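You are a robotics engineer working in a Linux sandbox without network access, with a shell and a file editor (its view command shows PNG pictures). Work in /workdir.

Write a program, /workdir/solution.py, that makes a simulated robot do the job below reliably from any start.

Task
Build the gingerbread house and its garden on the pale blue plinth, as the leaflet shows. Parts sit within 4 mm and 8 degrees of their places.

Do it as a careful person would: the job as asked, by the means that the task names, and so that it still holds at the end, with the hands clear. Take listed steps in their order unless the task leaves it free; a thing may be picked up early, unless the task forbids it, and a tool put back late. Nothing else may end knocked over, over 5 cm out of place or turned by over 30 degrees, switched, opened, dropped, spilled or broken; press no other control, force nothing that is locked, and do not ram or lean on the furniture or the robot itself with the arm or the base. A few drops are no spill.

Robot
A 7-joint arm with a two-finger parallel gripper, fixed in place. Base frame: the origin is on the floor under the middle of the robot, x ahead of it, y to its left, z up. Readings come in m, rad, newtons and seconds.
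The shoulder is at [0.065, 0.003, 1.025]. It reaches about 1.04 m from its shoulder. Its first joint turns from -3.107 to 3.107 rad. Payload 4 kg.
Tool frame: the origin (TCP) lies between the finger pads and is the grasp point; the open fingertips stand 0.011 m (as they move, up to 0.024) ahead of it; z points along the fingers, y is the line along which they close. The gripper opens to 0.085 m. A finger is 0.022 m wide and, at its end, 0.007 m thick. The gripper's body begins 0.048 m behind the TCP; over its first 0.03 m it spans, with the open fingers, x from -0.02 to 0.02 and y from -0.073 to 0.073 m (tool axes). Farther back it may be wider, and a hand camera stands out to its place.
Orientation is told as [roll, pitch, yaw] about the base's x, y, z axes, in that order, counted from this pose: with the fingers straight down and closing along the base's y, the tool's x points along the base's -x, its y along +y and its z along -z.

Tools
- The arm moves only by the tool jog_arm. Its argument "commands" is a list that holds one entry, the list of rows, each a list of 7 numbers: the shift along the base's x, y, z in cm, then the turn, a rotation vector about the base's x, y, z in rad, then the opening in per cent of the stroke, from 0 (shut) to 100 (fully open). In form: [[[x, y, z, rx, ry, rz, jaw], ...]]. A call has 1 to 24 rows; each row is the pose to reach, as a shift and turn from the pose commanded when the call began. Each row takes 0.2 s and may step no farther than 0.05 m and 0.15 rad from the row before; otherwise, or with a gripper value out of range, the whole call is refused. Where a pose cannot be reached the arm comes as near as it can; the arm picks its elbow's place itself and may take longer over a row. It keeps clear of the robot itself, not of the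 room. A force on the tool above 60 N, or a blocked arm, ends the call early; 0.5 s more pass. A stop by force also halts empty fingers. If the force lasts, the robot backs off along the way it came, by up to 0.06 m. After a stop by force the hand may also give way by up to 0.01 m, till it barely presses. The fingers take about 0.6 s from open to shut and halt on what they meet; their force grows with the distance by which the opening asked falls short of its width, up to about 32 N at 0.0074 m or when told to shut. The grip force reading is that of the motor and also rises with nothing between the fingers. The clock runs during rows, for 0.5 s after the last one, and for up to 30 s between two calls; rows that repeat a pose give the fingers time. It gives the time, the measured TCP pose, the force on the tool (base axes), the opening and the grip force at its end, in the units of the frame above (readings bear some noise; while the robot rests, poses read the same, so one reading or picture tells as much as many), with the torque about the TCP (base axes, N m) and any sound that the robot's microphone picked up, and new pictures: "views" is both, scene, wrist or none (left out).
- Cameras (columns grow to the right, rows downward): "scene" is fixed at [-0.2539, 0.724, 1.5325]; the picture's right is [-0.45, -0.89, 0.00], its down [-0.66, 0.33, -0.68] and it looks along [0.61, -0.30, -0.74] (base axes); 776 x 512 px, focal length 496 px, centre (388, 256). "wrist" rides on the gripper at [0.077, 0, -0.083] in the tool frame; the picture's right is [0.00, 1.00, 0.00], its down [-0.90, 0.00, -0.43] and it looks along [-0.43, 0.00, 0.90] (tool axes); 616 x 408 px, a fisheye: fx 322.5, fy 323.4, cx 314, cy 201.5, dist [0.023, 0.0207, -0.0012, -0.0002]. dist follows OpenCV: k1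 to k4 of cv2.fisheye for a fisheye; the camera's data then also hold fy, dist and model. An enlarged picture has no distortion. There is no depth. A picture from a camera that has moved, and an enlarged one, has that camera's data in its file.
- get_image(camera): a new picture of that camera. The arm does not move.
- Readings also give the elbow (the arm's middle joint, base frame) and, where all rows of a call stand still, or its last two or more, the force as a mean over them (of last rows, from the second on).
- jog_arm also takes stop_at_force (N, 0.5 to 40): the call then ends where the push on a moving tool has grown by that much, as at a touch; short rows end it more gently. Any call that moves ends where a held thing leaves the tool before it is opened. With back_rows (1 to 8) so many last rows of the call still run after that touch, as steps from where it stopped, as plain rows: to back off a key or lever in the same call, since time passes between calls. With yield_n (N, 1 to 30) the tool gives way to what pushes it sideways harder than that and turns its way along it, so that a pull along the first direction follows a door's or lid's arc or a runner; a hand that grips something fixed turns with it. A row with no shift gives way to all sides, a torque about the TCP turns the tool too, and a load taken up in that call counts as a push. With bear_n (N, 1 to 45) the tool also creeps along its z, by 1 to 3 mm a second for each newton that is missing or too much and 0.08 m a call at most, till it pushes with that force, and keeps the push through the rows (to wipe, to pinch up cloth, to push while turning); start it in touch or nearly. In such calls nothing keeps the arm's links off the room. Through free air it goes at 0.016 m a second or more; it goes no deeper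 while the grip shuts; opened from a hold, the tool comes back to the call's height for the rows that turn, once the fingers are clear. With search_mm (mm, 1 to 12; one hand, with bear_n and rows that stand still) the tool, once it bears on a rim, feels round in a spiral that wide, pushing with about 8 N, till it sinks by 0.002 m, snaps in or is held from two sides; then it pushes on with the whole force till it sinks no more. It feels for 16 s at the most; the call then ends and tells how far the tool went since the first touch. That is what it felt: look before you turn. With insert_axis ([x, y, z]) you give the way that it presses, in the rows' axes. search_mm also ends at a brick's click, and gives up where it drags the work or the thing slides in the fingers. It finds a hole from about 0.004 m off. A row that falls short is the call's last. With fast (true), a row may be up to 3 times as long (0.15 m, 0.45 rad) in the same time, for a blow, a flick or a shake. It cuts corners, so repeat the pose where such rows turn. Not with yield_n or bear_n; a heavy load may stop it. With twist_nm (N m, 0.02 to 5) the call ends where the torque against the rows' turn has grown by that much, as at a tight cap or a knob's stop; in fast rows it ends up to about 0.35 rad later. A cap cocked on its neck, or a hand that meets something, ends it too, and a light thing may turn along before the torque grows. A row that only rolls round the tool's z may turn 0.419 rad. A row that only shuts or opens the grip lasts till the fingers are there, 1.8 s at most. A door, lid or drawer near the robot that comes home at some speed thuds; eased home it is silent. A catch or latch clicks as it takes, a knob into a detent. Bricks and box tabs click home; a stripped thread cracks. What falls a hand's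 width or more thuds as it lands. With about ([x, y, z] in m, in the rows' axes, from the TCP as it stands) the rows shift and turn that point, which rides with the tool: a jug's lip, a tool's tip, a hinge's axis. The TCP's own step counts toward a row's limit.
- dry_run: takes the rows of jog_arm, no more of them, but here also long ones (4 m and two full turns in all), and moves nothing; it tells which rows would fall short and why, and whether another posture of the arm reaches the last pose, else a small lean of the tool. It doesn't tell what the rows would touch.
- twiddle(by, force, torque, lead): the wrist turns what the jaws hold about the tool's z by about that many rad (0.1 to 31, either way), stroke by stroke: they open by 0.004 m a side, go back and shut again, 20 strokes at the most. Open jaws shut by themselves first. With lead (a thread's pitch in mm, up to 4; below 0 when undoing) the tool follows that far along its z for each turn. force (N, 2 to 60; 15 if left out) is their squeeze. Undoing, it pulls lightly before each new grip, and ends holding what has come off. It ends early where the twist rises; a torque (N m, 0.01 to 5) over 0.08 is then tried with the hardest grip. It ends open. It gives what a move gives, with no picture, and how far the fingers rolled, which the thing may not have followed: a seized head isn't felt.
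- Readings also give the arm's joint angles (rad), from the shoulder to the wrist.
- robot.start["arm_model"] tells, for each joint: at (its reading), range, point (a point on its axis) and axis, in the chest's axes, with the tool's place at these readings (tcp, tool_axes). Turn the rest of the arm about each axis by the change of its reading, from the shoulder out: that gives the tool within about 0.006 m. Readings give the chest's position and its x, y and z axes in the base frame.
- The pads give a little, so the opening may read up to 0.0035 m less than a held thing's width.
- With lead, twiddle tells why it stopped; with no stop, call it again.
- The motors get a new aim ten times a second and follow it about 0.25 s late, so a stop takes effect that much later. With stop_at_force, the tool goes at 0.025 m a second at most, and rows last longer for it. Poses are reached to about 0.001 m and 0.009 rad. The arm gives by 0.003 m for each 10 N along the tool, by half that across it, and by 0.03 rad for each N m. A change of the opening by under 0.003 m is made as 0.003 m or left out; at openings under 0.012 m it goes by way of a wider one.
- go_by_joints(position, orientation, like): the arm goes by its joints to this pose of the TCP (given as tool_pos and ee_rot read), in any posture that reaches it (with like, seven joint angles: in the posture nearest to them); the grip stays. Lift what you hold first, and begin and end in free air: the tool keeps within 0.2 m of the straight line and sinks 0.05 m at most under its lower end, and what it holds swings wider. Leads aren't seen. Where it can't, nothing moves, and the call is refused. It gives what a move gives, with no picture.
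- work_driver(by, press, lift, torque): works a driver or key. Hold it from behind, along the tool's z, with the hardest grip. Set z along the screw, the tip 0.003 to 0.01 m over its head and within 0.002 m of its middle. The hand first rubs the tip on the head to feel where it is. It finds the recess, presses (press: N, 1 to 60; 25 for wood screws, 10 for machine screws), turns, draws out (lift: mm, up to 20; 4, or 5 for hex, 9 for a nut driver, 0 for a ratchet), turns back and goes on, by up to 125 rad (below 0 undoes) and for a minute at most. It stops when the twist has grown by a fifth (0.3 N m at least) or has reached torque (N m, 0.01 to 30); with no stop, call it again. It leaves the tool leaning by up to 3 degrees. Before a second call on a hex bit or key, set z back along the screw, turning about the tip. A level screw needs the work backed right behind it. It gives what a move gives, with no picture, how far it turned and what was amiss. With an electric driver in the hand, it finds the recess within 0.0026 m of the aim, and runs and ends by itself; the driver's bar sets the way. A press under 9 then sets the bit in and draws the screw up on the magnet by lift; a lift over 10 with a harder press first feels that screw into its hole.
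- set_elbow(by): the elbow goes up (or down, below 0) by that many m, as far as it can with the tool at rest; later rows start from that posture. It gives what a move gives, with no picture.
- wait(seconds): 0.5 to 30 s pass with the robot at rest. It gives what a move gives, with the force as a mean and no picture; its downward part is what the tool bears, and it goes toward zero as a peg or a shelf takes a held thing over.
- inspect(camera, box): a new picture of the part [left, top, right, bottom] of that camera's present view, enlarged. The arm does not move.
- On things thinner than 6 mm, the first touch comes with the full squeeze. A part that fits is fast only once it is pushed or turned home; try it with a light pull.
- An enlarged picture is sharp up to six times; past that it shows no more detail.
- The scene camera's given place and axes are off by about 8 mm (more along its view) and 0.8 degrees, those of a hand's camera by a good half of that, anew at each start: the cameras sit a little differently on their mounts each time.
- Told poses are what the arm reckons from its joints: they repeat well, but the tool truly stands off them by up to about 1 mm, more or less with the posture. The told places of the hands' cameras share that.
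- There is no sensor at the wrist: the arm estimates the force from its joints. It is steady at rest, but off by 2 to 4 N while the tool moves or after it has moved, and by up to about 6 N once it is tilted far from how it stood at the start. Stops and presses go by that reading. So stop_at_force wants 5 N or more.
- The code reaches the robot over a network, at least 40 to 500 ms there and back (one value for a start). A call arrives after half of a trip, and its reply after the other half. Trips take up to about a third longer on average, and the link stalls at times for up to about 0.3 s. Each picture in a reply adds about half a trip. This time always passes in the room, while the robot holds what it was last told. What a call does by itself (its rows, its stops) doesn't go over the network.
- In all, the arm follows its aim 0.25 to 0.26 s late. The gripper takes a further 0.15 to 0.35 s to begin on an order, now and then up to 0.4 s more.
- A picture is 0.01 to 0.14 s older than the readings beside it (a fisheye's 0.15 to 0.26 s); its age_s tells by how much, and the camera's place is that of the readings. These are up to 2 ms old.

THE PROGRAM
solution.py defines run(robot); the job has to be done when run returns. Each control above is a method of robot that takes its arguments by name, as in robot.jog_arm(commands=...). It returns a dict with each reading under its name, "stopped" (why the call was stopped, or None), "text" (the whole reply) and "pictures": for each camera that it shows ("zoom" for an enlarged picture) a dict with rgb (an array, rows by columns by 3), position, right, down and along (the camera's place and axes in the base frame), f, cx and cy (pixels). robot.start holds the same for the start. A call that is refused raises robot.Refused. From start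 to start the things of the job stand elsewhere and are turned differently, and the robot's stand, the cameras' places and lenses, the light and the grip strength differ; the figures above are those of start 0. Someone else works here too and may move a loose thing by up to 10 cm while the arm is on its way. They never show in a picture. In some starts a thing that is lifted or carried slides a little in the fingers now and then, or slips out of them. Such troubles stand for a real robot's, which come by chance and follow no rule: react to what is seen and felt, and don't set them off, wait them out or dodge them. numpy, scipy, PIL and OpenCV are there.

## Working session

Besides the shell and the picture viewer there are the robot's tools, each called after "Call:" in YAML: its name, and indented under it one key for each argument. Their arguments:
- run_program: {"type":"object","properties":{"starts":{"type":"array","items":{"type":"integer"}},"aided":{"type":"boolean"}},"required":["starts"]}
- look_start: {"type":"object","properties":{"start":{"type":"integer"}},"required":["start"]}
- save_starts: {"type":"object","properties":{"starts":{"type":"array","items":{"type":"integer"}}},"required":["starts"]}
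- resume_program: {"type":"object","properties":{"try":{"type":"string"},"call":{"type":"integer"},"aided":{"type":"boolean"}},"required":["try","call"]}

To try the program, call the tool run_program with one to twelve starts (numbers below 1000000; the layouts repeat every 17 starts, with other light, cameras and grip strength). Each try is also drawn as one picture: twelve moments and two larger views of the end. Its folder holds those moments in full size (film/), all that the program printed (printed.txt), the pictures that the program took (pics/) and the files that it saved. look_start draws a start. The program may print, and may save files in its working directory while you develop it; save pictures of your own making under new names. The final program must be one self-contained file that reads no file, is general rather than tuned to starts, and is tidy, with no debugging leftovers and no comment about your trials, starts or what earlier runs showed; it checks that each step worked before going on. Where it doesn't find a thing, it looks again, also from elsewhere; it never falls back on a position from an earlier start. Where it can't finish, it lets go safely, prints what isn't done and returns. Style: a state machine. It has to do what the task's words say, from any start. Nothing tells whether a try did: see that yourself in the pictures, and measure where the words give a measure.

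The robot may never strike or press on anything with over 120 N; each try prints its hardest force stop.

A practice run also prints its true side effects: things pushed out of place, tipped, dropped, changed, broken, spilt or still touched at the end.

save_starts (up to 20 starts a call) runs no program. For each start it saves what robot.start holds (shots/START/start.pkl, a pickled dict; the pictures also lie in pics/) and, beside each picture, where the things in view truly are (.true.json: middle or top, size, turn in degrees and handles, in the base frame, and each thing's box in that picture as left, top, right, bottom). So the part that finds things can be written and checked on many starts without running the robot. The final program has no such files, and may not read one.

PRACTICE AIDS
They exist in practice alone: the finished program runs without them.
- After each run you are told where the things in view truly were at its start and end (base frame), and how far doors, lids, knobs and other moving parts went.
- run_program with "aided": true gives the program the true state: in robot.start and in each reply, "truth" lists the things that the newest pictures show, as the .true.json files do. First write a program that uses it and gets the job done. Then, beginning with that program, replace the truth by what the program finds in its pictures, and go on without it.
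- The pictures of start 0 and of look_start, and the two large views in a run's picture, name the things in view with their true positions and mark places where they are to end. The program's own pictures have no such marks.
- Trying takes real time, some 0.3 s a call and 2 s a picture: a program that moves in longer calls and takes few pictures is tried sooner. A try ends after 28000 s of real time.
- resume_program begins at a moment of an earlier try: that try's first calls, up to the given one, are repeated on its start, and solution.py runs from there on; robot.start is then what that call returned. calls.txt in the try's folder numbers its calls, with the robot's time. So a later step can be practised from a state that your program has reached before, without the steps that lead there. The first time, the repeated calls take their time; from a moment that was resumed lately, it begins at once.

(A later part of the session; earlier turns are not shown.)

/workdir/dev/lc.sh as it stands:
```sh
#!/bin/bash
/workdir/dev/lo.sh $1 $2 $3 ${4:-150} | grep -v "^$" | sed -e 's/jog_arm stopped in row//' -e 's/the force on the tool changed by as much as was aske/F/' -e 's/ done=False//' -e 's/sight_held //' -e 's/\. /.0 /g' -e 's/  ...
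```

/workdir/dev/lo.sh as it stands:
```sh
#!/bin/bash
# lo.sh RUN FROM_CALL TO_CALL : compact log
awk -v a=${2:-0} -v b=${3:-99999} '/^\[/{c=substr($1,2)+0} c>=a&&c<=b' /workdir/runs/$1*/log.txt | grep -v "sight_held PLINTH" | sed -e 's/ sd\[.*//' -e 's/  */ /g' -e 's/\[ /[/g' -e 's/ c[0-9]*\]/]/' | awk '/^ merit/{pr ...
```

```bash
cd /workdir && cat src/h_plan.py src/b_kit.py
```

```text
# ---------------------------------------------------------------------------------------------------- planning

CLEAR, ROOMY, TIGHT = 15 * MM, 8 * MM, 0.6 * MM
EASY, DETOUR, HOPELESS = 13.0, 3.0, 45.0
Pick = collections.namedtuple("Pick", "cost pose opening")
Place = collections.namedtuple("Place", "cost goal route stages retreat opening")
Plan = collections.namedtuple("Plan", "cost grasp pick place final")
Viewpoint = collections.namedtuple("Viewpoint", "cost sight tool")


def crowding(movers, bodies):
    """A cost that grows as the movers come near the bodies, and is prohibitive where they touch."""
    distances = gaps(movers, bodies, ROOMY)
    return 3 * ((1 - distances / ROOMY) ** 2).sum() + HOPELESS * (distances.min() < TIGHT)


def cheapest(options, bound=HOPELESS):
    """The cheapest outcome under a bound; each option is a least cost and a function that works out the rest."""
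    best = None
    for least, work_out in sorted(options, key=lambda option: option[0]):
        if least >= bound:
            break
        outcome = work_out(least)
        if outcome is not None and outcome.cost < bound:
            best, bound = outcome, outcome.cost
    return best


def wariness(part, tool):
    """A cost for a pose of the tool that is like one at which something went wrong with the part."""
    return sum(2.5 * max(0.0, 1 - np.abs((tool - other) * [1, 1, 1, 40]).max() / 0.7) for other in part.mishaps)


def raised(pose, mm):
    return shifted(pose, mm * MM * UP)


class Planner:
    """Chooses grasps, ways and viewpoints that the arm reaches and that keep the hand off everything else."""

    def __init__(self, arm, cameras, bench):
        self.arm, self.cameras, self.bench = arm, cameras, bench

    def strain(self, tool):
        """A cost that grows as the joints come near their limits, at a pose and over it."""
        if tool[2, 2] > -0.4 or abs(tool[2, 1]) > 0.65:
            return HOPELESS
        slack = min(self.arm.slack(tool), self.arm.slack(raised(tool, 80)))
        wound = abs(self.arm.joints_for(tool)[6]) > 2.9
        return HOPELESS if slack < 0.08 else 6 * max(0.0, 0.45 - slack) + 0.7 * wound

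    def pick(self, part, pose, grasp, bound=HOPELESS):
        """The best way to come down with a grasp on a part at a pose."""
        bodies = self.bench.bodies(part) + [self.bench.leaflet(placed(pose, part.shape.corners))]

        def work_out(twin, opening, least):
            hands = [Body(hand(opening), raised(twin @ grasp.pose, rise)) for rise in (0, 15, 35, 60)]
            return Pick(least + crowding(hands, bodies), twin, opening)

        options = []
        for twin in (pose @ twin for twin in part.kind.twins):
            tool = twin @ grasp.pose
            cost = self.strain(tool) + 30 * tool[2, 1] ** 2 + wariness(part, tool)
            options += [(cost + extra, functools.partial(work_out, twin, round(grasp.grip.width + play)))
                        for play, extra in ((13, 0), (7, 0.5))]
        return cheapest(options, bound)

    def routes(self, entry):
        """Ways for a part to get over its goal: straight, from the front, or askew between the gables.

        Askew, it swings shut like a door from inside the house, so that neither end can catch on a gable's edge.
        """
        front = shifted(entry, -45 * MM * self.bench.kit[:3, 0])
        inward = unit((placed(self.bench.plinth.pose, HOUSE_MIDDLE) - entry[:3, 3]) * [1, 1, 0])
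        askew = [shifted(entry, 19 * MM * inward) @ at(yaw=twist) for twist in (25, -25)]
        return [(0.0, [raised(entry, 25), entry]), (0.8, [raised(front, 20), front, entry]),
                *[(0.3, [raised(pose, 60), pose, entry]) for pose in askew]]

    def place(self, part, goal, stages, grasp, bound=HOPELESS):
        """The best way to bring a part to a goal with a grasp, and to leave it there."""
        bodies = self.bench.bodies(part) + [self.bench.leaflet()]
        closed, opening = round(grasp.grip.width), round(grasp.grip.width + 9)

        def bring(twin, route, least):
            above = [raised(route[0], rise) for rise in (25, 50)]
            cost = crowding([Body(hand(closed), pose @ grasp.pose) for pose in route + above], bodies)
            cost += crowding([Body(part.shape, pose) for pose in route[:-1] + above], bodies)
            cost += 3 * (1 - self.visible(part, route[-1], route[-1] @ grasp.pose))
            return Place(least + cost, twin, route, stages, None, opening)

        def leave(place, tool, retreat, least):
            hands = [Body(hand(opening), raised(shifted(tool, retreat * share), rise))
                     for share, rise in ((0, 0), (0.3, 0), (0.6, 0), (1, 0), (1, 25), (1, 50))]
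            return place._replace(cost=least + crowding(hands, bodies), retreat=retreat)

        def work_out(twin, least):
            tool = raised(twin, stages[-1]) @ grasp.pose
            if gaps([Body(hand(opening), tool)], bodies, ROOMY).min() < TIGHT:
                return None
            place = cheapest([(least + extra + 0.5 * self.strain(route[0] @ grasp.pose),
                               functools.partial(bring, twin, route))
                              for extra, route in self.routes(raised(twin, stages[0]))], bound)
            ways = [UP, -tool[:3, 2], -self.bench.kit[:3, 0]]
            return place and cheapest([(place.cost + 0.1 * rank, functools.partial(leave, place, tool, way * 45 * MM))
                                       for rank, way in enumerate(ways) if abs(way @ tool[:3, 1]) < 0.15], bound)

        tools = [goal @ twin @ grasp.pose for twin in part.kind.twins]
        return cheapest([(self.strain(tool) + 30 * twin[2, 1] ** 2 + wariness(part, tool),
                          functools.partial(work_out, goal @ twin))
                         for twin, tool in zip(part.kind.twins, tools)], bound)

    def visible(self, part, pose, tool):
        """The share of a part at a pose that the rest of the kit leaves open to the wrist camera."""
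        points = placed(pose, part.shape.cloud[::len(part.shape.cloud) // 40 + 1])
        eye = (tool @ self.cameras.mount)[:3, 3]
        return 1 - np.any([body.hides(points, eye) for body in self.bench.part_bodies(part)], 0).mean()

    def transfer(self, part, goal, stages, final):
        """The best plan for taking a part to a goal with one grasp, or None."""
        def work_out(grasp, least):
            pick = self.pick(part, part.pose, grasp, HOPELESS - least)
            place = pick and self.place(part, goal, stages, grasp, HOPELESS - least - pick.cost)
            return place and Plan(least + pick.cost + place.cost, grasp, pick, place, final)

        return cheapest([(grasp.cost, functools.partial(work_out, grasp)) for grasp in part.kind.grasps])

    def stations(self, part):
        """Where a part can be set down for a while, and by which stages: vacant slots, or a free spot of the mat."""
        bench, shape = self.bench, part.shape
        foot = shape.corners[shape.corners[:, 2] < -10 * MM]
        slots = [(bench.kit @ other.home, part.kind.stages) for other in bench.parts if other.home is not None and (
            other is part or other.done and len(foot) and other.shape.distance(foot).max() < 0.1 * MM)]
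        if slots and part.pose[2, 2] > 0.9:
            return slots
        obstacles, edge = [bench.plinth, *bench.fixtures[3:], *bench.part_bodies(part)], round(shape.radius / MM)

        def worth(spot):
            column = spot + np.outer(np.arange(3, 40, 6) * MM, UP)
            room = min(body.distance(column, shape.radius + 0.05) for body in obstacles) - shape.radius
            return min(room, 3 * room - 0.03) - 0.25 * abs(np.linalg.norm((spot - self.arm.shoulder)[:2]) - 0.55)

        spot = max((bench.point(x, y, MAT_Z) for x in range(edge - 165, 125 - edge, 15)
                    for y in range(edge - 415, 415 - edge, 15)), key=worth)
        return slots + [(lying(shape, frame(rotation=bench.kit[:3, :3]) @ spin @ rest, spot), (12, 0))
                        for rest in part.kind.rests for spin in spins(8)]

    def plan(self, part):
        """The first leg of the best way for a part to its place, with up to two stops for a new grasp, or None."""
        goal, stages = self.bench.goal(part), part.kind.stages
        direct = self.transfer(part, goal, stages, True)
        if direct is not None and direct.cost < EASY:
            return direct

        def costs(way, *where):
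            outcomes = [way(part, *where, grasp) for grasp in part.kind.grasps]
            return np.array([math.inf if outcome is None else outcome.cost + grasp.cost / 2
                             for outcome, grasp in zip(outcomes, part.kind.grasps)])

        stations = self.stations(part)
        table = np.array([costs(self.pick, pose) for pose, _ in stations])
        onward = (table + costs(self.place, goal, stages)).min(1)
        onward = np.minimum(onward, ((table[:, None] + table).min(2) + DETOUR + onward).min(1))
        totals = (table + costs(self.pick, part.pose)).min(1) + DETOUR + onward
        for index in np.argsort(totals):
            if totals[index] < (math.inf if direct is None else direct.cost):
                leg = self.transfer(part, *stations[index], False)
                if leg is not None:
                    return leg
        return direct

    def removal(self, part):
        """The best plan for taking a part off the house and setting it down out of the way, or None."""
        legs = [self.transfer(part, *station, False) for station in self.stations(part)]
        return min(filter(None, legs), key=lambda leg: leg.cost, default=None)

    def refuge(self, part, grasp):
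        """The best way to set a held part down out of the way, or None."""
        places = [self.place(part, pose, stages, grasp) for pose, stages in self.stations(part)]
        return min(filter(None, places), key=lambda place: place.cost, default=None)

    def viewpoints(self, target, distance, count, part=None):
        """Tool poses from which the wrist camera sees a point from well different directions."""
        bodies, options = self.bench.bodies(), []
        for heading, tilt in itertools.product(np.arange(0, 360, 20) * DEG, (0.1, 0.35, 0.6, 0.8)):
            tool = self.cameras.tool_for(target, distance, heading, tilt)
            if self.arm.slack(tool) > 0.15 and abs(self.arm.joints_for(tool)[6]) < 2.9:
                options.append((abs(tilt - 0.4), unit(target - (tool @ self.cameras.mount)[:3, 3]), tool))

        def work_out(sight, tool, least):
            room = gaps([Body(hand(round(self.arm.opening)), tool)], [*bodies, self.bench.leaflet([target])], 0.02)
            unseen = 0 if part is None else 1 - self.visible(part, part.pose, tool)
            return Viewpoint(least + 4 * unseen + HOPELESS * (room.min() < 0.02), sight, tool)

        chosen, joints = [], self.arm.joints
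        for _ in range(count):
            best = cheapest([(cost + 0.15 * np.abs(self.arm.joints_for(tool) - joints).max()
                              + sum(4 * max(0.0, 0.65 - np.linalg.norm(sight - other.sight)) for other in chosen),
                              functools.partial(work_out, sight, tool)) for cost, sight, tool in options])
            if best is not None:
                chosen.append(best)
                joints = self.arm.joints_for(best.tool)
        return [viewpoint.tool for viewpoint in chosen]

    def crossing(self, goal, carried):
        """The lowest arch on which the hand, with what it carries, gets from over where it is to over a goal."""
        bodies, shapes = self.bench.bodies(carried), [(hand(round(self.arm.opening)), np.eye(4))]
        if carried is not None:
            shapes.append((carried.shape, carried.held))
        tools, rises = [self.arm.aim, *self.arm.course(self.arm.aim, goal)], []
        for tool in tools:
            for rise in np.arange(0, 0.25, 0.008):
                lifted = self.arm.within_reach(shifted(tool, rise * UP))
                if gaps([Body(shape, lifted @ offset) for shape, offset in shapes], bodies, CLEAR).min() >= CLEAR:
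                    break
            rises.append(rise)
        arch = np.array(rises)
        for first, last in itertools.combinations(range(len(arch)), 2):
            chord = np.linspace(rises[first], rises[last], last - first + 1)
            arch[first:last + 1] = np.maximum(arch[first:last + 1], chord)
        return [self.arm.within_reach(shifted(tool, rise * UP)) for tool, rise in zip(tools, arch)]


# ---------------------------------------------------------------------------------------------------- the kit
# The kit's frame lies in the middle of the plinth's top: x to the back, y to the left, z up.
# A plate's own frame lies in the middle of its shoulder line: x along it, y through it, z up.

PLATE = 7.0
TAB_DEPTH = 13.0
MAT_Z, TABLE_Z = -17.0, -23.0
ROOF_SLOPE, RIDGE_Z = 35.0, 92.0
HOUSE_MIDDLE = np.array([30, 0, 0]) * MM


def plate(colour, middle_pieces, side_pieces=(), tab=0, marks=(), side_marks=()):
    """A symmetric plate from the right halves of its middle pieces and from its right-hand pieces."""
    if tab:
        middle_pieces = [*middle_pieces, [(tab, 0), (tab, 1.5 - TAB_DEPTH), (tab - 1.5, -TAB_DEPTH)]]
    outlines = [half + mirrored(half) for half in middle_pieces]
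    outlines += [outline for piece in side_pieces for outline in (piece, mirrored(piece))]
    marks = [*marks, *side_marks, *[(mirrored(outline), tint) for outline, tint in side_marks]]
    faces = [at(y=-PLATE / 2 - 0.7, roll=90), at(y=PLATE / 2 + 0.7, yaw=180, roll=90)]
    return Shape([(slab(outline, PLATE), colour) for outline in outlines],
                 [(face, outline, tint) for face in faces for outline, tint in marks], rounding=0.8)


def gable(marks):
    body = [[(50, 0), (50, 57), (0, RIDGE_Z)]]
    hook = [[(50, 40), (55.7, 45.2), (54.1, 54.1), (50, 57)], [(55.7, 45.2), (64.5, 57.8), (59.3, 61.5), (54.1, 54.1)]]
    return plate("ginger", body, hook, 30, marks, [(stroke((0.6, 86), (46.3, 54), 1.9), "icing")])


def arc(z, radius, first):
    return [(radius * math.cos(a * DEG), z + radius * math.sin(a * DEG)) for a in range(first, 91, 30)]


DOORWAY = [(12, 2)] + arc(29, 12, 0)
DOOR_GABLE = gable([(circle(0, 65.5, 6.6, 12), "red"), (DOORWAY + mirrored(DOORWAY)[-2::-1], "dark")])
WINDOW_GABLE = gable([(circle(0, 65.5, 6.6, 12), "yellow")])
WALL = plate("ginger", [[(42, 0), (42, 54)]], tab=24)
DARK_TREE = plate("fir", [[(27, 0), (14.5, 25)]], [[(3.8, 25), (14.5, 25), (14, 26), (3.8, 26)],
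                                                   [(3.8, 26), (21, 26), (8.5, 50), (5.3, 50), (3.8, 46)]], 12)
LIGHT_TREE = plate("lime", [[(21, 26.5), (2, 66)]], [[(5.3, 0), (27, 0), (14, 26.5), (3.8, 26.5), (3.8, 1.5)]])
FIGURE = plate("ginger", [[(13, 0), (9, 22)], [(9, 22), (9, 34)], [(7, 34), (7, 38)], arc(45, 10, -30)],
               [[(9, 26), (21, 25), (23, 29.5), (21, 34), (9, 34)]], 10)
DOOR = plate("crimson", [[(12, 0)] + arc(28, 12, 0)], tab=8)
FENCE = plate("wafer", [[(27, 0), (27, 16)]],
              [[(x - 4.8, 16), (x + 4.8, 16), (x + 4.8, 22), (x, 27), (x - 4.8, 22)] for x in (7.4, 22.2)], 18,
              [(rectangle(0, 7.5, 50, 1.9), "icing")])
CANDY = Shape([(lathed([(3.8, -13), (5, -11.5), (5, 47), (3.2, 49)], 16), "icing")])
GUMDROP_PROFILE = [(7.8, 0), (9, 1.2), (9, 20.5), (6.6, 26.2), (2.5, 29)]
ORANGE_GUMDROP = Shape([(lathed(GUMDROP_PROFILE), "orange")], spacing=2)
PURPLE_GUMDROP = Shape([(lathed(GUMDROP_PROFILE), "purple")], spacing=2)
PANEL = Shape([(box(59, 31, (0, 6)), "ginger"), (lathed([(9, 6), (9, 17), (6, 20)]), "red")],
              [(at(z=7), circle(x, 0, 4.5, 12), tint)
               for x, tint in ((-42, "fir"), (-22, "yellow"), (22, "yellow"), (42, "fir"))], rounding=0.4)
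ROLL = Shape([(lathed([(6, -59), (7, -58), (7, 58), (6, 59)], 16)[:, ::-1], "wafer")])
CHIMNEY_LEG = [(18, 0), (18, 18), (8, 18), (8, 5), (15, 0)]
CHIMNEY = Shape([(box(18, 11, (18, 36)), "chocolate"), (slab(CHIMNEY_LEG, 22), "chocolate"),
                 (slab(mirrored(CHIMNEY_LEG), 22), "chocolate"), (box(18.5, 11.5, (36, 39)), "icing")],
                rounding=0.4, spacing=2)

SLOTS = [(-16, 0, 7.6, 60.6), (76, 0, 7.6, 60.6), (-40, -18, 16.6, 7.6), (-40, 75, 7.6, 20.6)] + [
    (x, side * y, length, width) for side in (1, -1)
    for x, y, length, width in ((30, 46.5, 48.6, 7.6), (40, 106, 7.6, 24.6), (-86, 75, 7.6, 36.6))]
HOLES = [(-86, 30, 5.35), (-86, -30, 5.35), (-42, -70, 9.5), (-42, -108, 9.5)]
PLINTH = Shape([(box(105, 140, (MAT_Z, 0)), "blue")],
               [(at(), outline, "socket") for outline in
                [rectangle(*slot) for slot in SLOTS] + [circle(*hole, 20) for hole in HOLES]], spacing=3)
LEAFLET_SPACE = Shape([(slab([(0, 0), (170, 290), (300, 290), (300, 0)], 900), "paper")])


def levelled(shape, pose):
    """For a round part that lies on its side, the equivalent pose whose y axis is level."""
    axis = 0 if shape is ROLL else 2
    if shape not in (ROLL, CANDY, ORANGE_GUMDROP, PURPLE_GUMDROP) or abs(pose[2, axis]) > 0.7:
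        return pose
    level = unit(np.cross(UP, pose[:3, axis]))
    return frame(pose[:3, 3], turn(turn_between(pose[:3, 1], level)) @ pose[:3, :3])


# ---------------------------------------------------------------------------------------------------- the hand

# The ends of the fully open fingers in the tool's frame: the pads, and the grey tips that carry them.
OPEN_FINGERTIPS = Shape([(box(10.7, y, z) * [1, side, 1] + [0, 0.35, 0], "dark") for side in (1, -1)
                         for y, z in (((42.6, 44), (-28.4, 8.6)), ((44, 49.35), (-28.4, 5.6)))],
                        [(at(10.7, pitch=90), rectangle(11.4, side * 46.7 + 0.35, 34, 5.35), "dark")
                         for side in (1, -1)], spacing=1.5)


def fingertip(opening):
    """How far the fingertips stand ahead of the TCP, in mm, at an opening in mm."""
    return math.sqrt(57.5 ** 2 - (opening / 2 - 5.7) ** 2) - 33.3


@functools.lru_cache(maxsize=None)
def hand(opening, with_wrist=True):
    """The fingers, and the rest of the hand if asked for, in the tool's frame, at an opening in whole mm."""
    def link(outline, half_width):
        return np.array([(x, y, z) for y, z in outline for x in (-half_width, half_width)])

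    def bar(start, end, radius, half_width):
        return link(np.vstack([circle(*start, radius, 8), circle(*end, radius, 8)]), half_width)

    half, tip = opening / 2, fingertip(opening)
    crank = 0.8 * (1 - opening / 85) - 0.12
    knuckle = (30.6 + 31.7 * math.cos(crank), -83.5 + 31.7 * math.sin(crank))
    finger = [box(11, (half, half + 7.3), (tip - 38, tip)),
              link([(half + 7, tip - 4), (half + 12, tip - 6), (half + 14, tip - 38), (half + 7, tip - 38)], 9),
              link([(half + 2, tip - 38), (half + 14, tip - 34), (half + 31, tip - 47), (half + 31, tip - 57),
                    (half + 2, tip - 52)], 13.5),
              bar((half + 7.5, tip - 44.5), (13.2, -77.5), 6.5, 19.5),
              bar((half + 25.5, tip - 51), knuckle, 6.5, 12), bar((30.6, -83.5), knuckle, 7.5, 12.5)]
    fixed = [box(19, 38, (-100, -63)), lathed([(39, -140), (39, -90)], 12), lathed([(47, -330), (43, -135)], 12),
             box((74, 106), 14, (-116, -84)), box((35, 80), 6, (-125, -100)), box((-66, -38), 20, (-135, -80)),
             box((35, 85), 48, (-178, -135))]
    pieces = finger + [piece * [1, -1, 1] for piece in finger] + (fixed if with_wrist else [])
    return Shape([(piece, "dark") for piece in pieces], spacing=4)
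```

```bash
cd /workdir && dev/lc.sh 030_start83 640 830 | cut -c1-200
```

```text
[647] release w6.7 g5.5 F[-1.0 -0.0 2.] off[-0.6 0.4 0.1][-0.2 0.5 -0.0 ]
[649] check w16.0 g0.1 F[-0.0 1.0 -0.] off[0.0 0.0 0.][0.0 0.0 0.]
 fit167 confirm FIGURE m0.74 d[-1.9 0.8 -0.9][-0.2 -0.0 -0.0 ]
[652] choose figure w16.0 g0.0 F[-0.0 1.0 -0.] off[-1.9 0.8 -0.9][-0.2 -0.0 -0.0 ] done=True
[652] examine orange gumdrop w16.0 g0.0 F[-0.0 1.0 -0.] 
 fit168 examine ORANGE_GUMDROP m0.65 d[-2.4 1.1 2.3][-1.5 -1.1 -0.2]
[660] reach orange gumdrop w16.0 g0.0 F[-1.0 1.0 1.] 
 fit169 sight_part ORANGE_GUMDROP m0.39 d[-1.8 -0.3 0.4][0.1 -0.1 -0.1]
[665] grip w30.7 g0.0 F[-0.0 0.0 1.] plan 4.9 g0.5 pk2.5 z[0.3 -0.2 -0.9] x[-0.8 0.4 -0.4] -> z[0.2 0.3 -0.9] x[-0.5 -0.8 -0.4] r2 True
 fit170 sight_part ORANGE_GUMDROP m0.00 d[0.1 -1.3 0.0 ][-0.1 -0.0 0.1]
 ask 16.8 -> 17.6/1.9
 ask 16.6 -> 17.6/3.4
[670] lift w17.6 g3.4 F[-0.0 0.0 1.] 
[671] carry w17.6 g2.8 F[-0.0 1.0 0.] 
[677] approach w17.6 g3.2 F[-1.0 0.0 2.] 
 fit172 ORANGE_GUMDROP m0.43 d[0.0 -1.1 -1.0 ][-0.7 -0.1 0.4]
[683] align w17.6 g3.3 F[-2.0 0.0 1.] off[0.1 0.1 40.5][-0.9 0.0 0.3]
 fit174 ORANGE_GUMDROP m0.20 d[0.0 -0.4 -1.0 ][-0.2 -0.1 0.2]
[688] align w17.6 g2.8 F[-1.0 1.0 2.] off[-0.1 1.4 16.9][0.7 0.2 -0.1]
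 fit176 ORANGE_GUMDROP m0.21 d[0.0 -0.6 -1.0 ][-0.2 -0.1 0.3]
[692] insert w17.6 g2.6 F[-1.0 1.0 2.] off[0.2 0.2 17.0 ][0.1 0.0 0.0 ]
 fit178 ORANGE_GUMDROP m0.22 d[-0.0 -0.1 -0.1][-0.0 0.0 0.1]
[698] release w17.3 g2.8 F[-1.0 2.0 4.] off[-0.0 0.7 5.6][0.4 0.2 -0.2]
[700] check w27.2 g0.1 F[-2.0 1.0 2.] off[0.0 0.0 0.][0.0 0.0 0.]
 fit179 confirm ORANGE_GUMDROP m0.71 d[-4.4 -1.2 9.9][-0.3 -0.6 0.0 ]
[703] choose orange gumdrop w27.2 g0.0 F[-2.0 1.0 2.] off[-4.4 -1.2 9.9][-0.3 -0.6 0.0 ]
[703] examine orange gumdrop w27.2 g0.0 F[-2.0 1.0 2.] 
 fit180 examine ORANGE_GUMDROP m0.53 d[-0.8 -1.0 -1.2][-4.1 -3.8 0.2]
 at_rest orange gumdrop m0.33 [-41.0 -66.0 10.] up[-1.0 0.0 0.1] x[0.0 0.1 -1.0 ]
 seated orange gumdrop m0.58 [-41.0 -66.0 9.] up[-0.5 0.1 0.9] x[0.3 0.8 -0.5]
[710] reach orange gumdrop w27.2 g0.0 F[-1.0 1.0 0.] 
 fit181 sight_part ORANGE_GUMDROP m0.46 d[0.0 -0.1 -0.1][-0.8 0.2 -0.6]
[716] grip w31.4 g0.1 F[-1.0 1.0 1.] plan 5.1 g1.4 pk3.2 z[0.1 0.1 -1.0 ] x[0.5 0.8 0.1] -> z[0.1 -0.6 -0.8] x[0.2 -0.8 0.6] r2 False
 fit182 sight_part ORANGE_GUMDROP m0.10 d[0.3 -0.5 -0.1][0.1 0.0 0.0 ]
 ask 16.8 -> 17.6/1.3
 ask 16.6 -> 17.6/2.6
[721] lift w17.6 g2.6 F[-2.0 2.0 1.] 
[722] carry w17.6 g2.6 F[-1.0 -1.0 1.] 
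[726] approach w17.6 g2.9 F[1.0 1.0 -1.] 
 fit183 ORANGE_GUMDROP m0.27 d[0.3 0.4 -0.4][-0.1 0.3 -0.3]
[731] align w17.6 g2.5 F[1.0 1.0 -0.] off[0.5 0.0 36.6][-0.2 0.2 -0.4]
 fit184 ORANGE_GUMDROP m0.26 d[0.3 0.4 -0.5][-0.1 0.2 -0.3]
[734] insert w17.6 g2.4 F[1.0 1.0 -0.] off[0.0 -0.4 12.1][-0.2 0.2 0.0 ]
 fit185 ORANGE_GUMDROP m0.27 d[0.1 0.3 -0.5][-0.0 0.2 -0.2]
[739] release w17.6 g3.1 F[0.0 1.0 1.] off[0.0 -0.6 0.4][-0.1 0.1 0.1]
[741] choose orange gumdrop w27.2 g0.1 F[1.0 2.0 -1.] off[0.0 0.0 0.][0.0 0.0 0.]
[741] examine orange gumdrop w27.2 g0.1 F[1.0 2.0 -1.] 
 fit186 examine ORANGE_GUMDROP m0.60 d[-1.6 -0.6 2.3][0.3 0.4 -0.2]
[749] reach orange gumdrop w27.2 g0.0 F[-0.0 -0.0 0.] 
 fit187 sight_part ORANGE_GUMDROP m0.60 d[1.1 0.2 0.1][0.2 0.3 0.0 ]
[754] grip w31.4 g0.1 F[0.0 0.0 1.] plan 2.5 g0.5 pk0.0 z[-0.1 -0.4 -0.9] x[-0.2 -0.9 0.4] -> z[0.2 0.3 -0.9] x[0.5 0.8 0.4] r2 True
 fit188 sight_part ORANGE_GUMDROP m0.58 d[-0.0 0.2 -0.1][0.1 -0.5 0.0 ]
 ask 16.8 -> 17.6/0.5
 ask 16.6 -> 17.6/2.7
[759] lift w17.6 g2.7 F[0.0 0.0 1.] 
[760] carry w17.6 g2.2 F[1.0 0.0 -1.] 
[764] approach w17.6 g2.5 F[-2.0 1.0 2.] 
 fit190 ORANGE_GUMDROP m0.45 d[2.5 -0.5 -1.9][-0.3 -4.2 0.1]
[770] align w17.6 g2.3 F[-2.0 0.0 2.] off[1.8 0.2 40.2][-0.3 -4.3 0.1]
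 fit192 ORANGE_GUMDROP m0.40 d[0.1 0.2 -0.7][0.1 -0.2 -0.1]
[774] insert w17.6 g2.0 F[-2.0 0.0 2.] off[-0.0 0.4 16.2][-0.1 -0.2 0.0 ]
 fit194 ORANGE_GUMDROP m0.41 d[1.8 -0.1 5.1][0.0 -0.8 -0.0 ]
[780] withdraw w17.6 g2.5 F[-1.0 0.0 4.] off[2.2 0.0 11.2][-0.1 -0.7 0.1]
[781] align w17.6 g2.5 F[-1.0 1.0 0.] off[2.2 0.0 11.2][-0.1 -0.7 0.1]
 fit196 ORANGE_GUMDROP m0.40 d[0.0 -0.0 -0.6][-0.0 -0.1 -0.0 ]
[786] align w17.6 g2.7 F[-1.0 0.0 2.] off[2.5 -0.2 17.3][-0.1 -0.8 0.1]
 fit198 ORANGE_GUMDROP m0.38 d[0.0 -0.0 0.1][0.1 -0.0 0.0 ]
[790] insert w17.6 g2.7 F[-1.0 0.0 2.] off[-0.3 -0.5 18.2][-0.2 0.3 0.2]
 fit200 ORANGE_GUMDROP m0.43 d[1.1 0.4 3.6][-0.1 -0.2 -0.1]
[796] withdraw w17.6 g2.0 F[-1.0 -0.0 5.] off[1.3 -0.1 12.0 ][-0.4 0.1 0.1]
[797] align w17.6 g2.8 F[-2.0 1.0 1.] off[1.3 -0.1 12.0 ][-0.4 0.1 0.1]
 fit202 ORANGE_GUMDROP m0.39 d[0.1 0.2 0.5][-0.1 0.0 -0.0 ]
[802] align w17.6 g3.0 F[-1.0 1.0 1.] off[1.2 0.3 18.4][-0.4 0.1 0.1]
 fit204 ORANGE_GUMDROP m0.39 d[0.0 0.0 0.1][-0.1 -0.0 -0.0 ]
[806] insert w17.6 g2.6 F[-1.0 1.0 1.] off[0.1 0.4 17.0 ][0.1 0.2 0.1]
 fit206 ORANGE_GUMDROP m0.36 d[0.0 0.1 0.1][-0.0 -0.0 -0.]
[812] release w17.3 g2.2 F[1.0 0.0 3.] off[0.2 -0.2 11.2][0.3 0.2 0.0 ]
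[814] check w27.2 g0.2 F[-1.0 1.0 1.] off[0.0 0.0 0.][0.0 0.0 0.]
 fit207 confirm ORANGE_GUMDROP m0.30 d[-0.3 -0.3 -0.1][1.2 -0.1 -0.2]
[817] choose orange gumdrop w27.2 g0.2 F[-1.0 1.0 1.] off[-0.3 -0.3 -0.1][1.2 -0.1 -0.2] done=True
[817] examine purple gumdrop w27.2 g0.2 F[-1.0 1.0 1.] 
 fit208 examine PURPLE_GUMDROP m0.56 d[-2.1 -1.1 2.6][-1.6 0.8 0.5]
 at_rest purple gumdrop m0.56 [-103.0 176.0 -2.] up[0.0 0.0 1.] x[-0.7 -0.7 0.0 ]
 seated purple gumdrop m0.00 
[825] reach purple gumdrop w27.2 g0.0 F[0.0 0.0 0.] 
 fit209 sight_part PURPLE_GUMDROP m0.61 d[-1.4 -0.1 0.4][-0.0 -0.8 -0.2]
[830] grip w31.4 g0.1 F[-0.0 1.0 0.] plan 0.8 g0.0 pk0.0 z[0.0 -0.0 -1.] x[0.7 -0.7 0.0 ] -> z[0.0 -0.0 -1.] x[0.7 0.7 -0.0 ] r2 True
 fit210 sight_part PURPLE_GUMDROP m0.64 d[-0.1 -0.3 0.4][0.1 -0.8 -0.2]
 ask 16.8 -> 17.6/1.6
 ask 16.6 -> 17.6/3.4
```

```bash
cd /workdir && cat dev/x_roll.py; cat dev/mk.py; ls dev; ls runs/030_start83; tail -40 runs/030_start83/printed.txt | cut -c1-250
```

```text
_parts0=parts_in_order
def parts_in_order():
    P=_parts0()
    for p in P: p.done = p.name not in ('ridge roll',)
    return P
def _g(self):
    a=self.arm; p=self.part; K=inverse(self.kit); say('SWEEP',(placed(K,p.body.middle)/MM).round(1))
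    base=a.aim; g=self.bench.ground(p.body.middle)[2]
    tip=placed(base,[0,0,fingertip(14)*MM])[2]
    a.move(shifted(base,(g+2.5*MM-tip)*UP),speed=.02,stop_at_force=8)
    ims=[]
    for ask in (13.4,12.4,11.5,10.5,10.5,10.5,12.4,9.8):
        a.grip(ask); s=f'SWEEP {ask}: {a.width:.1f}/{a.squeeze:.1f}'
        for k in range(3): a.rest(); s+=f' {a.width:.1f}/{a.squeeze:.1f}'
        say(s)
        v=self.cameras.close_up('wrist',placed(a.pose,box(14,16,(10,28))*MM)); ims.append(cv2.resize(v.rgb,(400,400)))
        a.grip(21)
    cv2.imwrite('sweep.png',np.vstack([np.hstack(ims[:4]),np.hstack(ims[4:])])[:,:,::-1])
    a.grip(26); a.move(shifted(a.aim,60*MM*UP))
    self.part.done=True
    return self.finish
Builder.grip=_g
def _pl(self,part):
    def work_out(grasp, least):
        pick=self.pick(part,part.pose,grasp,45-least)
        return pick and Plan(least+pick.cost,grasp,pick,Place(0,part.pose,[],(),None,0),False)
    return cheapest([(g.cost,functools.partial(work_out,g)) for g in part.kind.grasps])
Planner.plan=_pl
"""mk.py [stop=N] [resume=RUNDIR:K] [final]"""
import sys,glob,pickle
o=dict(a.split('=') if '=' in a else (a,1) for a in sys.argv[1:])
s=''.join(open(f).read() for f in sorted(glob.glob('/workdir/src/[a-y]_*.py')))
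if 'final' not in o:
    s+=open('/workdir/dev/z_dev.py').read()
    if 'stop' in o: s+=f"STOP_AFTER={o['stop']}\n"
    if 'skip' in o: s+='SKIP=True\n'
    if 'resume' in o:
        d,k=o['resume'].split(':');d=glob.glob(f'/workdir/runs/{d}*')[0];L=pickle.load(open(d+'/log.pkl','rb'))
        S=[x for x in L['snaps'] if sum(q[1] for q in x['parts'])==int(k)][0] if not k.startswith('c') else [x for x in L['snaps'] if x['calls']==int(k[1:])][0]
        S['start']=L['start'];s+=f"RESUME={pickle.dumps(S).hex()!r}\n";print(d,'call',S['calls'])
    if 'extra' in o: s+=open('/workdir/dev/'+o['extra']).read()
open('/workdir/solution.py','w').write(s);compile(s,'s','exec')
_all.py
cols.pkl
e1.py
e2.py
e3.py
e4.py
e5.py
ed.py
kits.pkl
lay.py
lc.sh
ld.py
lg.py
lib0.py
lo.sh
loose0.pkl
mk.py
mont.py
rl.py
sm.sh
t1.py
t10.py
t11.py
t12.py
t13.py
t14.py
t15.py
t16.py
t17.py
t18.py
t19.py
t2.py
t20.py
t21.py
t22.py
t23.py
t24.py
t25.py
t26.py
t27.py
t28.py
t29.py
t3.py
t30.py
t31.py
t32.py
t33.py
t34.py
t35.py
t36.py
t37.py
t38.py
t39.py
t4.py
t40.py
t41.py
t42.py
t43.py
t44.py
t45.py
t46.pkl
t46.py
t47.pkl
t47.py
t48.py
t49.py
t5.py
t6.py
t7.py
t8.py
t9.py
vis0.py
x_grip.py
x_look.py
x_roll.py
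x_survey.py
x_unc.py
z_dev.py
calls.txt
film
film.png
log.pkl
log.txt
pics
printed.txt
solution.py
stopped: stopped in row 4: the force on the tool changed by as much as was asked; the commanded pose now lies on the row's line, as far along as the tool got
the house and its garden are built
```

```bash
cd /workdir && dev/lc.sh 030_start83 830 1130 | cut -c1-170 | grep -v "^ ask" | head -130
```

```text
[830] grip w31.4 g0.1 F[-0.0 1.0 0.] plan 0.8 g0.0 pk0.0 z[0.0 -0.0 -1.] x[0.7 -0.7 0.0 ] -> z[0.0 -0.0 -1.] x[0.7 0.7 -0.0 ] r2 True
 fit210 sight_part PURPLE_GUMDROP m0.64 d[-0.1 -0.3 0.4][0.1 -0.8 -0.2]
[835] lift w17.6 g3.4 F[-0.0 1.0 0.] 
[836] carry w17.6 g2.7 F[-1.0 -1.0 0.] 
[837] approach w17.6 g2.8 F[-1.0 1.0 0.] 
 fit212 PURPLE_GUMDROP m0.56 d[0.5 0.7 0.7][0.3 -0.3 0.2]
[843] align w17.6 g2.2 F[-0.0 0.0 1.] off[0.9 -0.1 42.6][0.3 -0.1 0.2]
 fit214 PURPLE_GUMDROP m0.39 d[0.6 0.2 0.4][-0.2 -0.7 0.0 ]
[847] insert w17.6 g2.6 F[-0.0 0.0 1.] off[-0.0 -0.3 16.5][-0.1 -0.5 0.1]
 fit216 PURPLE_GUMDROP m0.45 d[-0.0 0.5 0.0 ][0.0 0.0 -0.]
[853] release w17.6 g2.8 F[-1.0 1.0 1.] off[-0.5 -0.1 4.3][0.3 0.6 0.0 ]
[855] check w27.2 g0.1 F[-1.0 1.0 -1.] off[0.0 0.0 0.][0.0 0.0 0.]
 fit217 confirm PURPLE_GUMDROP m0.69 d[-0.4 0.4 2.1][-0.2 -1.0 0.2]
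[858] choose purple gumdrop w27.2 g0.0 F[-1.0 1.0 -1.] off[-0.4 0.4 2.1][-0.2 -1.0 0.2] done=True
[858] reach right candy stick w27.2 g0.0 F[-1.0 1.0 -1.] 
 fit218 sight_part CANDY m0.50 d[1.7 0.9 -0.1][-0.1 0.6 -0.0 ]
[862] grip w23.0 g0.0 F[-0.0 0.0 2.] plan 0.1 g0.0 pk0.0 z[-0.0 -0.0 -1.] x[1.0 0.0 0.] -> z[-0.0 -0.0 -1.] x[1.0 0.0 0.] r2 True
 fit219 sight_part CANDY m0.39 d[-0.1 -0.1 0.0 ][0.0 -0.1 0.0 ]
[865] lift w9.9 g9.9 F[-0.0 0.0 2.] 
[866] carry w9.9 g10.2 F[-1.0 0.0 -0.] 
[867] approach w9.6 g10.2 F[-2.0 1.0 0.] 
 fit221 CANDY m0.28 d[0.6 -0.0 -0.0 ][-0.0 -0.9 0.0 ]
[873] align w9.6 g10.1 F[-1.0 1.0 1.] off[0.9 -1.5 41.8][-0.1 -0.8 0.2]
 fit223 CANDY m0.25 d[0.5 -0.1 0.0 ][-0.1 -0.8 0.0 ]
[877] insert w9.6 g10.4 F[-1.0 1.0 1.] off[0.1 -0.1 17.4][-0.0 -0.3 0.1]
 fit225 CANDY m0.19 d[0.2 -0.0 -0.0 ][-0.0 -0.3 0.0 ]
 fit227 CANDY m0.13 d[0.1 -0.0 -0.0 ][0.0 -0.1 0.0 ]
[888] release w9.6 g10.4 F[-1.0 1.0 1.] off[-0.0 0.2 0.7][0.0 0.4 0.1]
[890] check w19.2 g0.1 F[-1.0 1.0 -0.] off[0.0 0.0 0.][0.0 0.0 0.]
 fit228 confirm CANDY m0.38 d[0.0 0.8 0.8][-0.1 0.2 -0.1]
[893] choose right candy stick w19.2 g0.0 F[-1.0 1.0 0.] off[0.0 0.8 0.8][-0.1 0.2 -0.1] done=True
[893] reach left candy stick w19.2 g0.0 F[-1.0 1.0 0.] 
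 fit229 sight_part CANDY m0.41 d[-0.1 0.8 0.1][0.1 -0.3 -0.0 ]
[897] grip w23.0 g0.1 F[-2.0 0.0 1.] plan 0.1 g0.0 pk0.0 z[-0.0 -0.0 -1.] x[1.0 0.0 0.] -> z[-0.0 -0.0 -1.] x[1.0 0.0 0.] r2 True
 fit230 sight_part CANDY m0.48 d[2.0 0.4 -0.3][-0.2 0.7 0.0 ]
[900] lift w9.9 g10.0 F[-1.0 0.0 2.] 
[901] carry w9.9 g10.6 F[-2.0 1.0 -1.] 
[902] approach w9.9 g10.2 F[-1.0 0.0 0.] 
 fit232 CANDY m0.32 d[0.6 -0.0 0.1][-0.0 -0.9 -0.0 ]
[908] align w9.9 g10.1 F[-1.0 0.0 2.] off[0.4 -0.9 41.7][-0.1 -0.9 0.0 ]
 fit234 CANDY m0.26 d[0.5 -0.1 0.0 ][-0.1 -0.8 -0.0 ]
[912] insert w9.9 g10.7 F[-1.0 0.0 2.] off[-0.7 0.4 17.7][-0.0 -0.2 -0.0 ]
 fit236 CANDY m0.23 d[0.5 -0.1 -0.0 ][-0.1 -0.7 -0.0 ]
 fit238 CANDY m0.16 d[0.1 -0.1 0.0 ][-0.0 -0.2 -0.0 ]
[923] release w9.9 g10.3 F[-1.0 1.0 3.] off[-0.7 0.4 0.9][0.0 0.4 0.0 ]
[925] check w19.2 g0.0 F[-1.0 0.0 -0.] off[0.0 0.0 0.][0.0 0.0 0.]
 fit239 confirm CANDY m0.43 d[0.3 0.9 0.6][-0.1 -0.1 -0.1]
[928] choose left candy stick w19.2 g0.0 F[-1.0 0.0 -0.] off[0.3 0.9 0.6][-0.1 -0.1 -0.1] done=True
[928] reach right fence w19.2 g0.0 F[-1.0 0.0 -0.] 
 fit240 sight_part FENCE m0.43 d[0.6 -2.7 -0.1][0.4 -0.2 0.2]
[932] grip w19.2 g0.1 F[-0.0 0.0 1.] plan 0.3 g0.0 pk0.0 z[0.0 0.0 -1.] x[0.0 1.0 -0.] -> z[-0.0 0.0 -1.] x[-0.0 -1.0 0.] r2 True
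 fit241 sight_part FENCE m0.50 d[0.1 -0.2 0.2][0.1 -0.2 -0.2]
[937] lift w6.7 g3.9 F[-0.0 1.0 -0.] 
[938] carry w6.7 g3.8 F[-2.0 1.0 -1.] 
[942] approach w6.7 g4.3 F[-0.0 -0.0 0.] 
 fit243 FENCE m0.50 d[-1.2 -0.7 -0.3][-0.1 0.4 0.6]
[948] align w6.7 g4.0 F[-0.0 0.0 0.] off[1.4 -0.2 41.5][-0.2 0.3 0.9]
 fit245 FENCE m0.41 d[-1.2 -0.8 -0.7][0.0 0.8 0.5]
[952] insert w6.7 g3.8 F[-0.0 0.0 0.] off[0.5 -0.2 16.2][0.0 0.4 -0.2]
 fit247 FENCE m0.37 d[-1.2 -0.7 -0.5][-0.1 0.6 0.5]
 fit249 FENCE m0.45 d[-0.8 -0.8 -0.7][-0.1 -0.1 0.5]
[963] release w6.7 g3.6 F[-1.0 1.0 0.] off[0.1 0.0 1.0 ][-0.3 -1.1 -0.2]
[965] check w15.7 g0.2 F[-1.0 -0.0 0.] off[0.0 0.0 0.][0.0 0.0 0.]
 fit250 confirm FENCE m0.52 d[0.3 -0.6 1.9][0.1 -0.0 -0.3]
[968] choose right fence w15.7 g0.1 F[-1.0 -0.0 0.] off[0.3 -0.6 1.9][0.1 -0.0 -0.3] done=True
[968] check_plinth w15.7 g0.1 F[-1.0 -0.0 0.] 
 fit251 check_plinth PLINTH m0.53 d[0.1 0.5 0.0 ][0.0 0.0 -0.]
 fit252 check_plinth PLINTH m0.53 d[0.1 0.5 0.0 ][0.0 0.0 -0.]
[981] choose right fence w15.7 g0.0 F[1.0 0.0 0.] off[0.3 -0.6 1.9][0.1 -0.0 -0.3] done=True
[981] reach left fence w15.7 g0.0 F[1.0 0.0 0.] 
 fit253 sight_part FENCE m0.54 d[-0.5 3.0 -0.0 ][-0.3 -0.5 -0.1]
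[987] grip w19.5 g0.1 F[-1.0 2.0 2.] plan 1.1 g0.0 pk0.0 z[-0.0 0.0 -1.] x[-0.0 -1.0 0.] -> z[0.0 0.0 -1.] x[0.0 1.0 -0.] r2 True
 fit254 sight_part FENCE m0.57 d[-0.7 0.1 0.0 ][-0.1 0.3 0.3]
[990] lift w6.7 g4.8 F[0.0 2.0 2.] 
[991] carry w6.7 g4.5 F[-2.0 -0.0 -0.] 
[995] approach w6.7 g4.6 F[-1.0 1.0 1.] 
 fit256 FENCE m0.39 d[0.0 0.4 -0.5][0.5 0.4 -0.5]
[1001] align w6.7 g4.0 F[-2.0 0.0 -1.] off[-0.1 1.5 41.5][0.4 0.3 -0.5]
 fit258 FENCE m0.33 d[-0.1 0.3 -0.4][0.5 0.3 -0.1]
[1005] insert w6.7 g4.4 F[-2.0 0.0 -1.] off[0.0 -0.3 16.9][-0.2 -0.1 0.3]
 fit260 FENCE m0.31 d[0.0 0.2 -0.4][0.2 -0.6 -0.2]
 fit262 FENCE m0.30 d[-0.1 0.2 -0.5][0.2 -1.0 -0.0 ]
[1016] release w6.7 g3.9 F[-2.0 -0.0 1.] off[1.2 -0.2 1.0 ][-0.6 -1.4 0.4]
[1018] check w15.7 g0.1 F[-0.0 0.0 -1.] off[0.0 0.0 0.][0.0 0.0 0.]
 fit263 confirm FENCE m0.34 d[-0.3 -0.9 0.7][0.2 0.1 0.1]
[1021] choose left fence w15.7 g0.1 F[-0.0 1.0 -1.] off[-0.3 -0.9 0.7][0.2 0.1 0.1] done=True
[1021] review w15.7 g0.1 F[-0.0 1.0 -1.] 
 fit264 review PLINTH m0.50 d[0.5 0.2 -0.0 ][-0.0 0.0 -0.]
 fit265 review PLINTH m0.50 d[0.5 0.2 -0.0 ][-0.0 0.0 -0.]
 fit266 confirm PANEL m0.52 d[0.5 -0.3 0.1][0.7 0.1 -0.4]
 fit267 confirm PANEL m0.42 d[0.3 0.9 -0.9][-2.4 0.5 0.9]
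 fit268 confirm ROLL m0.57 d[0.0 0.4 0.3][-0.9 -0.3 0.0 ]
 fit269 confirm CHIMNEY m0.52 d[0.1 0.3 0.1][0.8 -0.4 -0.1]
 fit270 confirm LIGHT_TREE m0.44 d[1.0 0.7 -2.4][-0.6 -0.6 -1.3]
 fit271 confirm LIGHT_TREE m0.43 d[1.1 0.2 -1.4][-0.2 -0.3 -2.0 ]
 fit272 confirm DOOR m0.50 d[0.7 -0.0 0.5][-0.1 -1.2 0.3]
 fit273 confirm FIGURE m0.40 d[1.6 -0.5 0.4][0.0 0.0 -2.]
 fit274 confirm ORANGE_GUMDROP m0.52 d[8.3 -2.1 7.2][-0.8 3.7 -0.4]
 fit275 confirm PURPLE_GUMDROP m0.70 d[0.6 -0.5 -0.3][0.4 -0.8 -0.1]
 fit276 confirm CANDY m0.46 d[0.2 -0.8 0.2][-0.0 0.3 0.4]
 fit277 confirm CANDY m0.51 d[-0.1 -0.9 0.1][-0.7 0.4 0.2]
 fit278 confirm FENCE m0.24 d[-0.7 0.2 -2.6][-0.7 0.5 0.0 ]
 fit279 confirm FENCE m0.21 d[0.4 -0.4 -0.3][-1.6 -0.2 -0.1]
[1046] choose w15.7 g0.1 F[-0.0 -0.0 -1.] 
[1046] examine orange gumdrop w15.7 g0.1 F[-0.0 -0.0 -1.] 
 fit280 examine ORANGE_GUMDROP m0.43 d[-0.7 0.5 0.6][4.1 3.4 -1.3]
 at_rest orange gumdrop m0.37 [-50.0 -76.0 15.] up[-0.0 -0.1 1.0 ] x[0.2 1.0 -0.0 ]
 seated orange gumdrop m0.46 [-48.0 -75.0 9.] up[-0.5 -0.0 0.9] x[-0.7 -0.5 -0.5]
[1053] reach orange gumdrop w15.7 g0.1 F[0.0 0.0 -1.] 
 fit281 sight_part ORANGE_GUMDROP m0.44 d[0.6 0.4 -0.3][-0.0 0.1 -0.0 ]
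[1061] grip w25.0 g0.1 F[-1.0 0.0 2.] plan 6.5 g0.5 pk4.0 z[0.1 0.1 -1.0 ] x[-0.8 -0.6 -0.2] -> z[0.2 0.3 -0.9] x[0.5 0.8 0.4] r2 True
 fit282 sight_part ORANGE_GUMDROP m0.49 d[-0.4 -0.2 0.1][0.1 -0.1 0.1]
[1064] lift w17.6 g2.6 F[-2.0 -0.0 1.] 
[1065] carry w17.6 g2.4 F[-3.0 1.0 -0.] 
[1069] approach w17.6 g2.8 F[-1.0 0.0 1.] 
 fit284 ORANGE_GUMDROP m0.49 d[3.4 0.6 -3.5][0.5 -6.2 -0.1]
[1075] align w17.6 g2.9 F[-2.0 1.0 1.] off[3.0 1.2 38.6][0.6 -6.3 -0.0 ]
 fit286 ORANGE_GUMDROP m0.29 d[-0.1 -0.1 -0.5][-0.1 0.0 0.0 ]
[1079] insert w17.6 g2.6 F[-3.0 1.0 1.] off[0.2 -0.5 16.4][-0.1 0.2 0.1]
 fit288 ORANGE_GUMDROP m0.32 d[-0.1 0.1 -0.8][0.0 0.1 -0.0 ]
[1085] release w17.6 g2.2 F[-2.0 3.0 3.] off[-0.6 -0.5 4.7][0.1 0.2 0.0 ]
[1087] check w27.2 g0.0 F[-2.0 1.0 1.] off[0.0 0.0 0.][0.0 0.0 0.]
 fit289 confirm ORANGE_GUMDROP m0.39 d[-7.6 -0.3 3.0 ][4.6 0.7 -0.7]
[1090] choose orange gumdrop w27.2 g0.0 F[-2.0 1.0 1.] off[-7.6 -0.3 3.0 ][4.6 0.7 -0.7]
[1090] examine orange gumdrop w27.2 g0.0 F[-2.0 1.0 1.] 
 fit290 examine ORANGE_GUMDROP m0.56 d[4.9 -2.9 6.7][-8.2 -16.1 -21.5]
 at_rest orange gumdrop m0.24 [-40.0 -63.0 10.] up[0.1 0.0 1.0 ] x[-1.0 0.0 0.1]
 seated orange gumdrop m0.56 [-41.0 -65.0 10.] up[-0.5 0.0 0.9] x[0.3 0.8 -0.5]
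[1098] reach orange gumdrop w27.2 g0.1 F[-2.0 1.0 0.] 
 fit291 sight_part ORANGE_GUMDROP m0.54 d[-0.5 -0.1 -0.2][0.4 0.1 -0.3]
```

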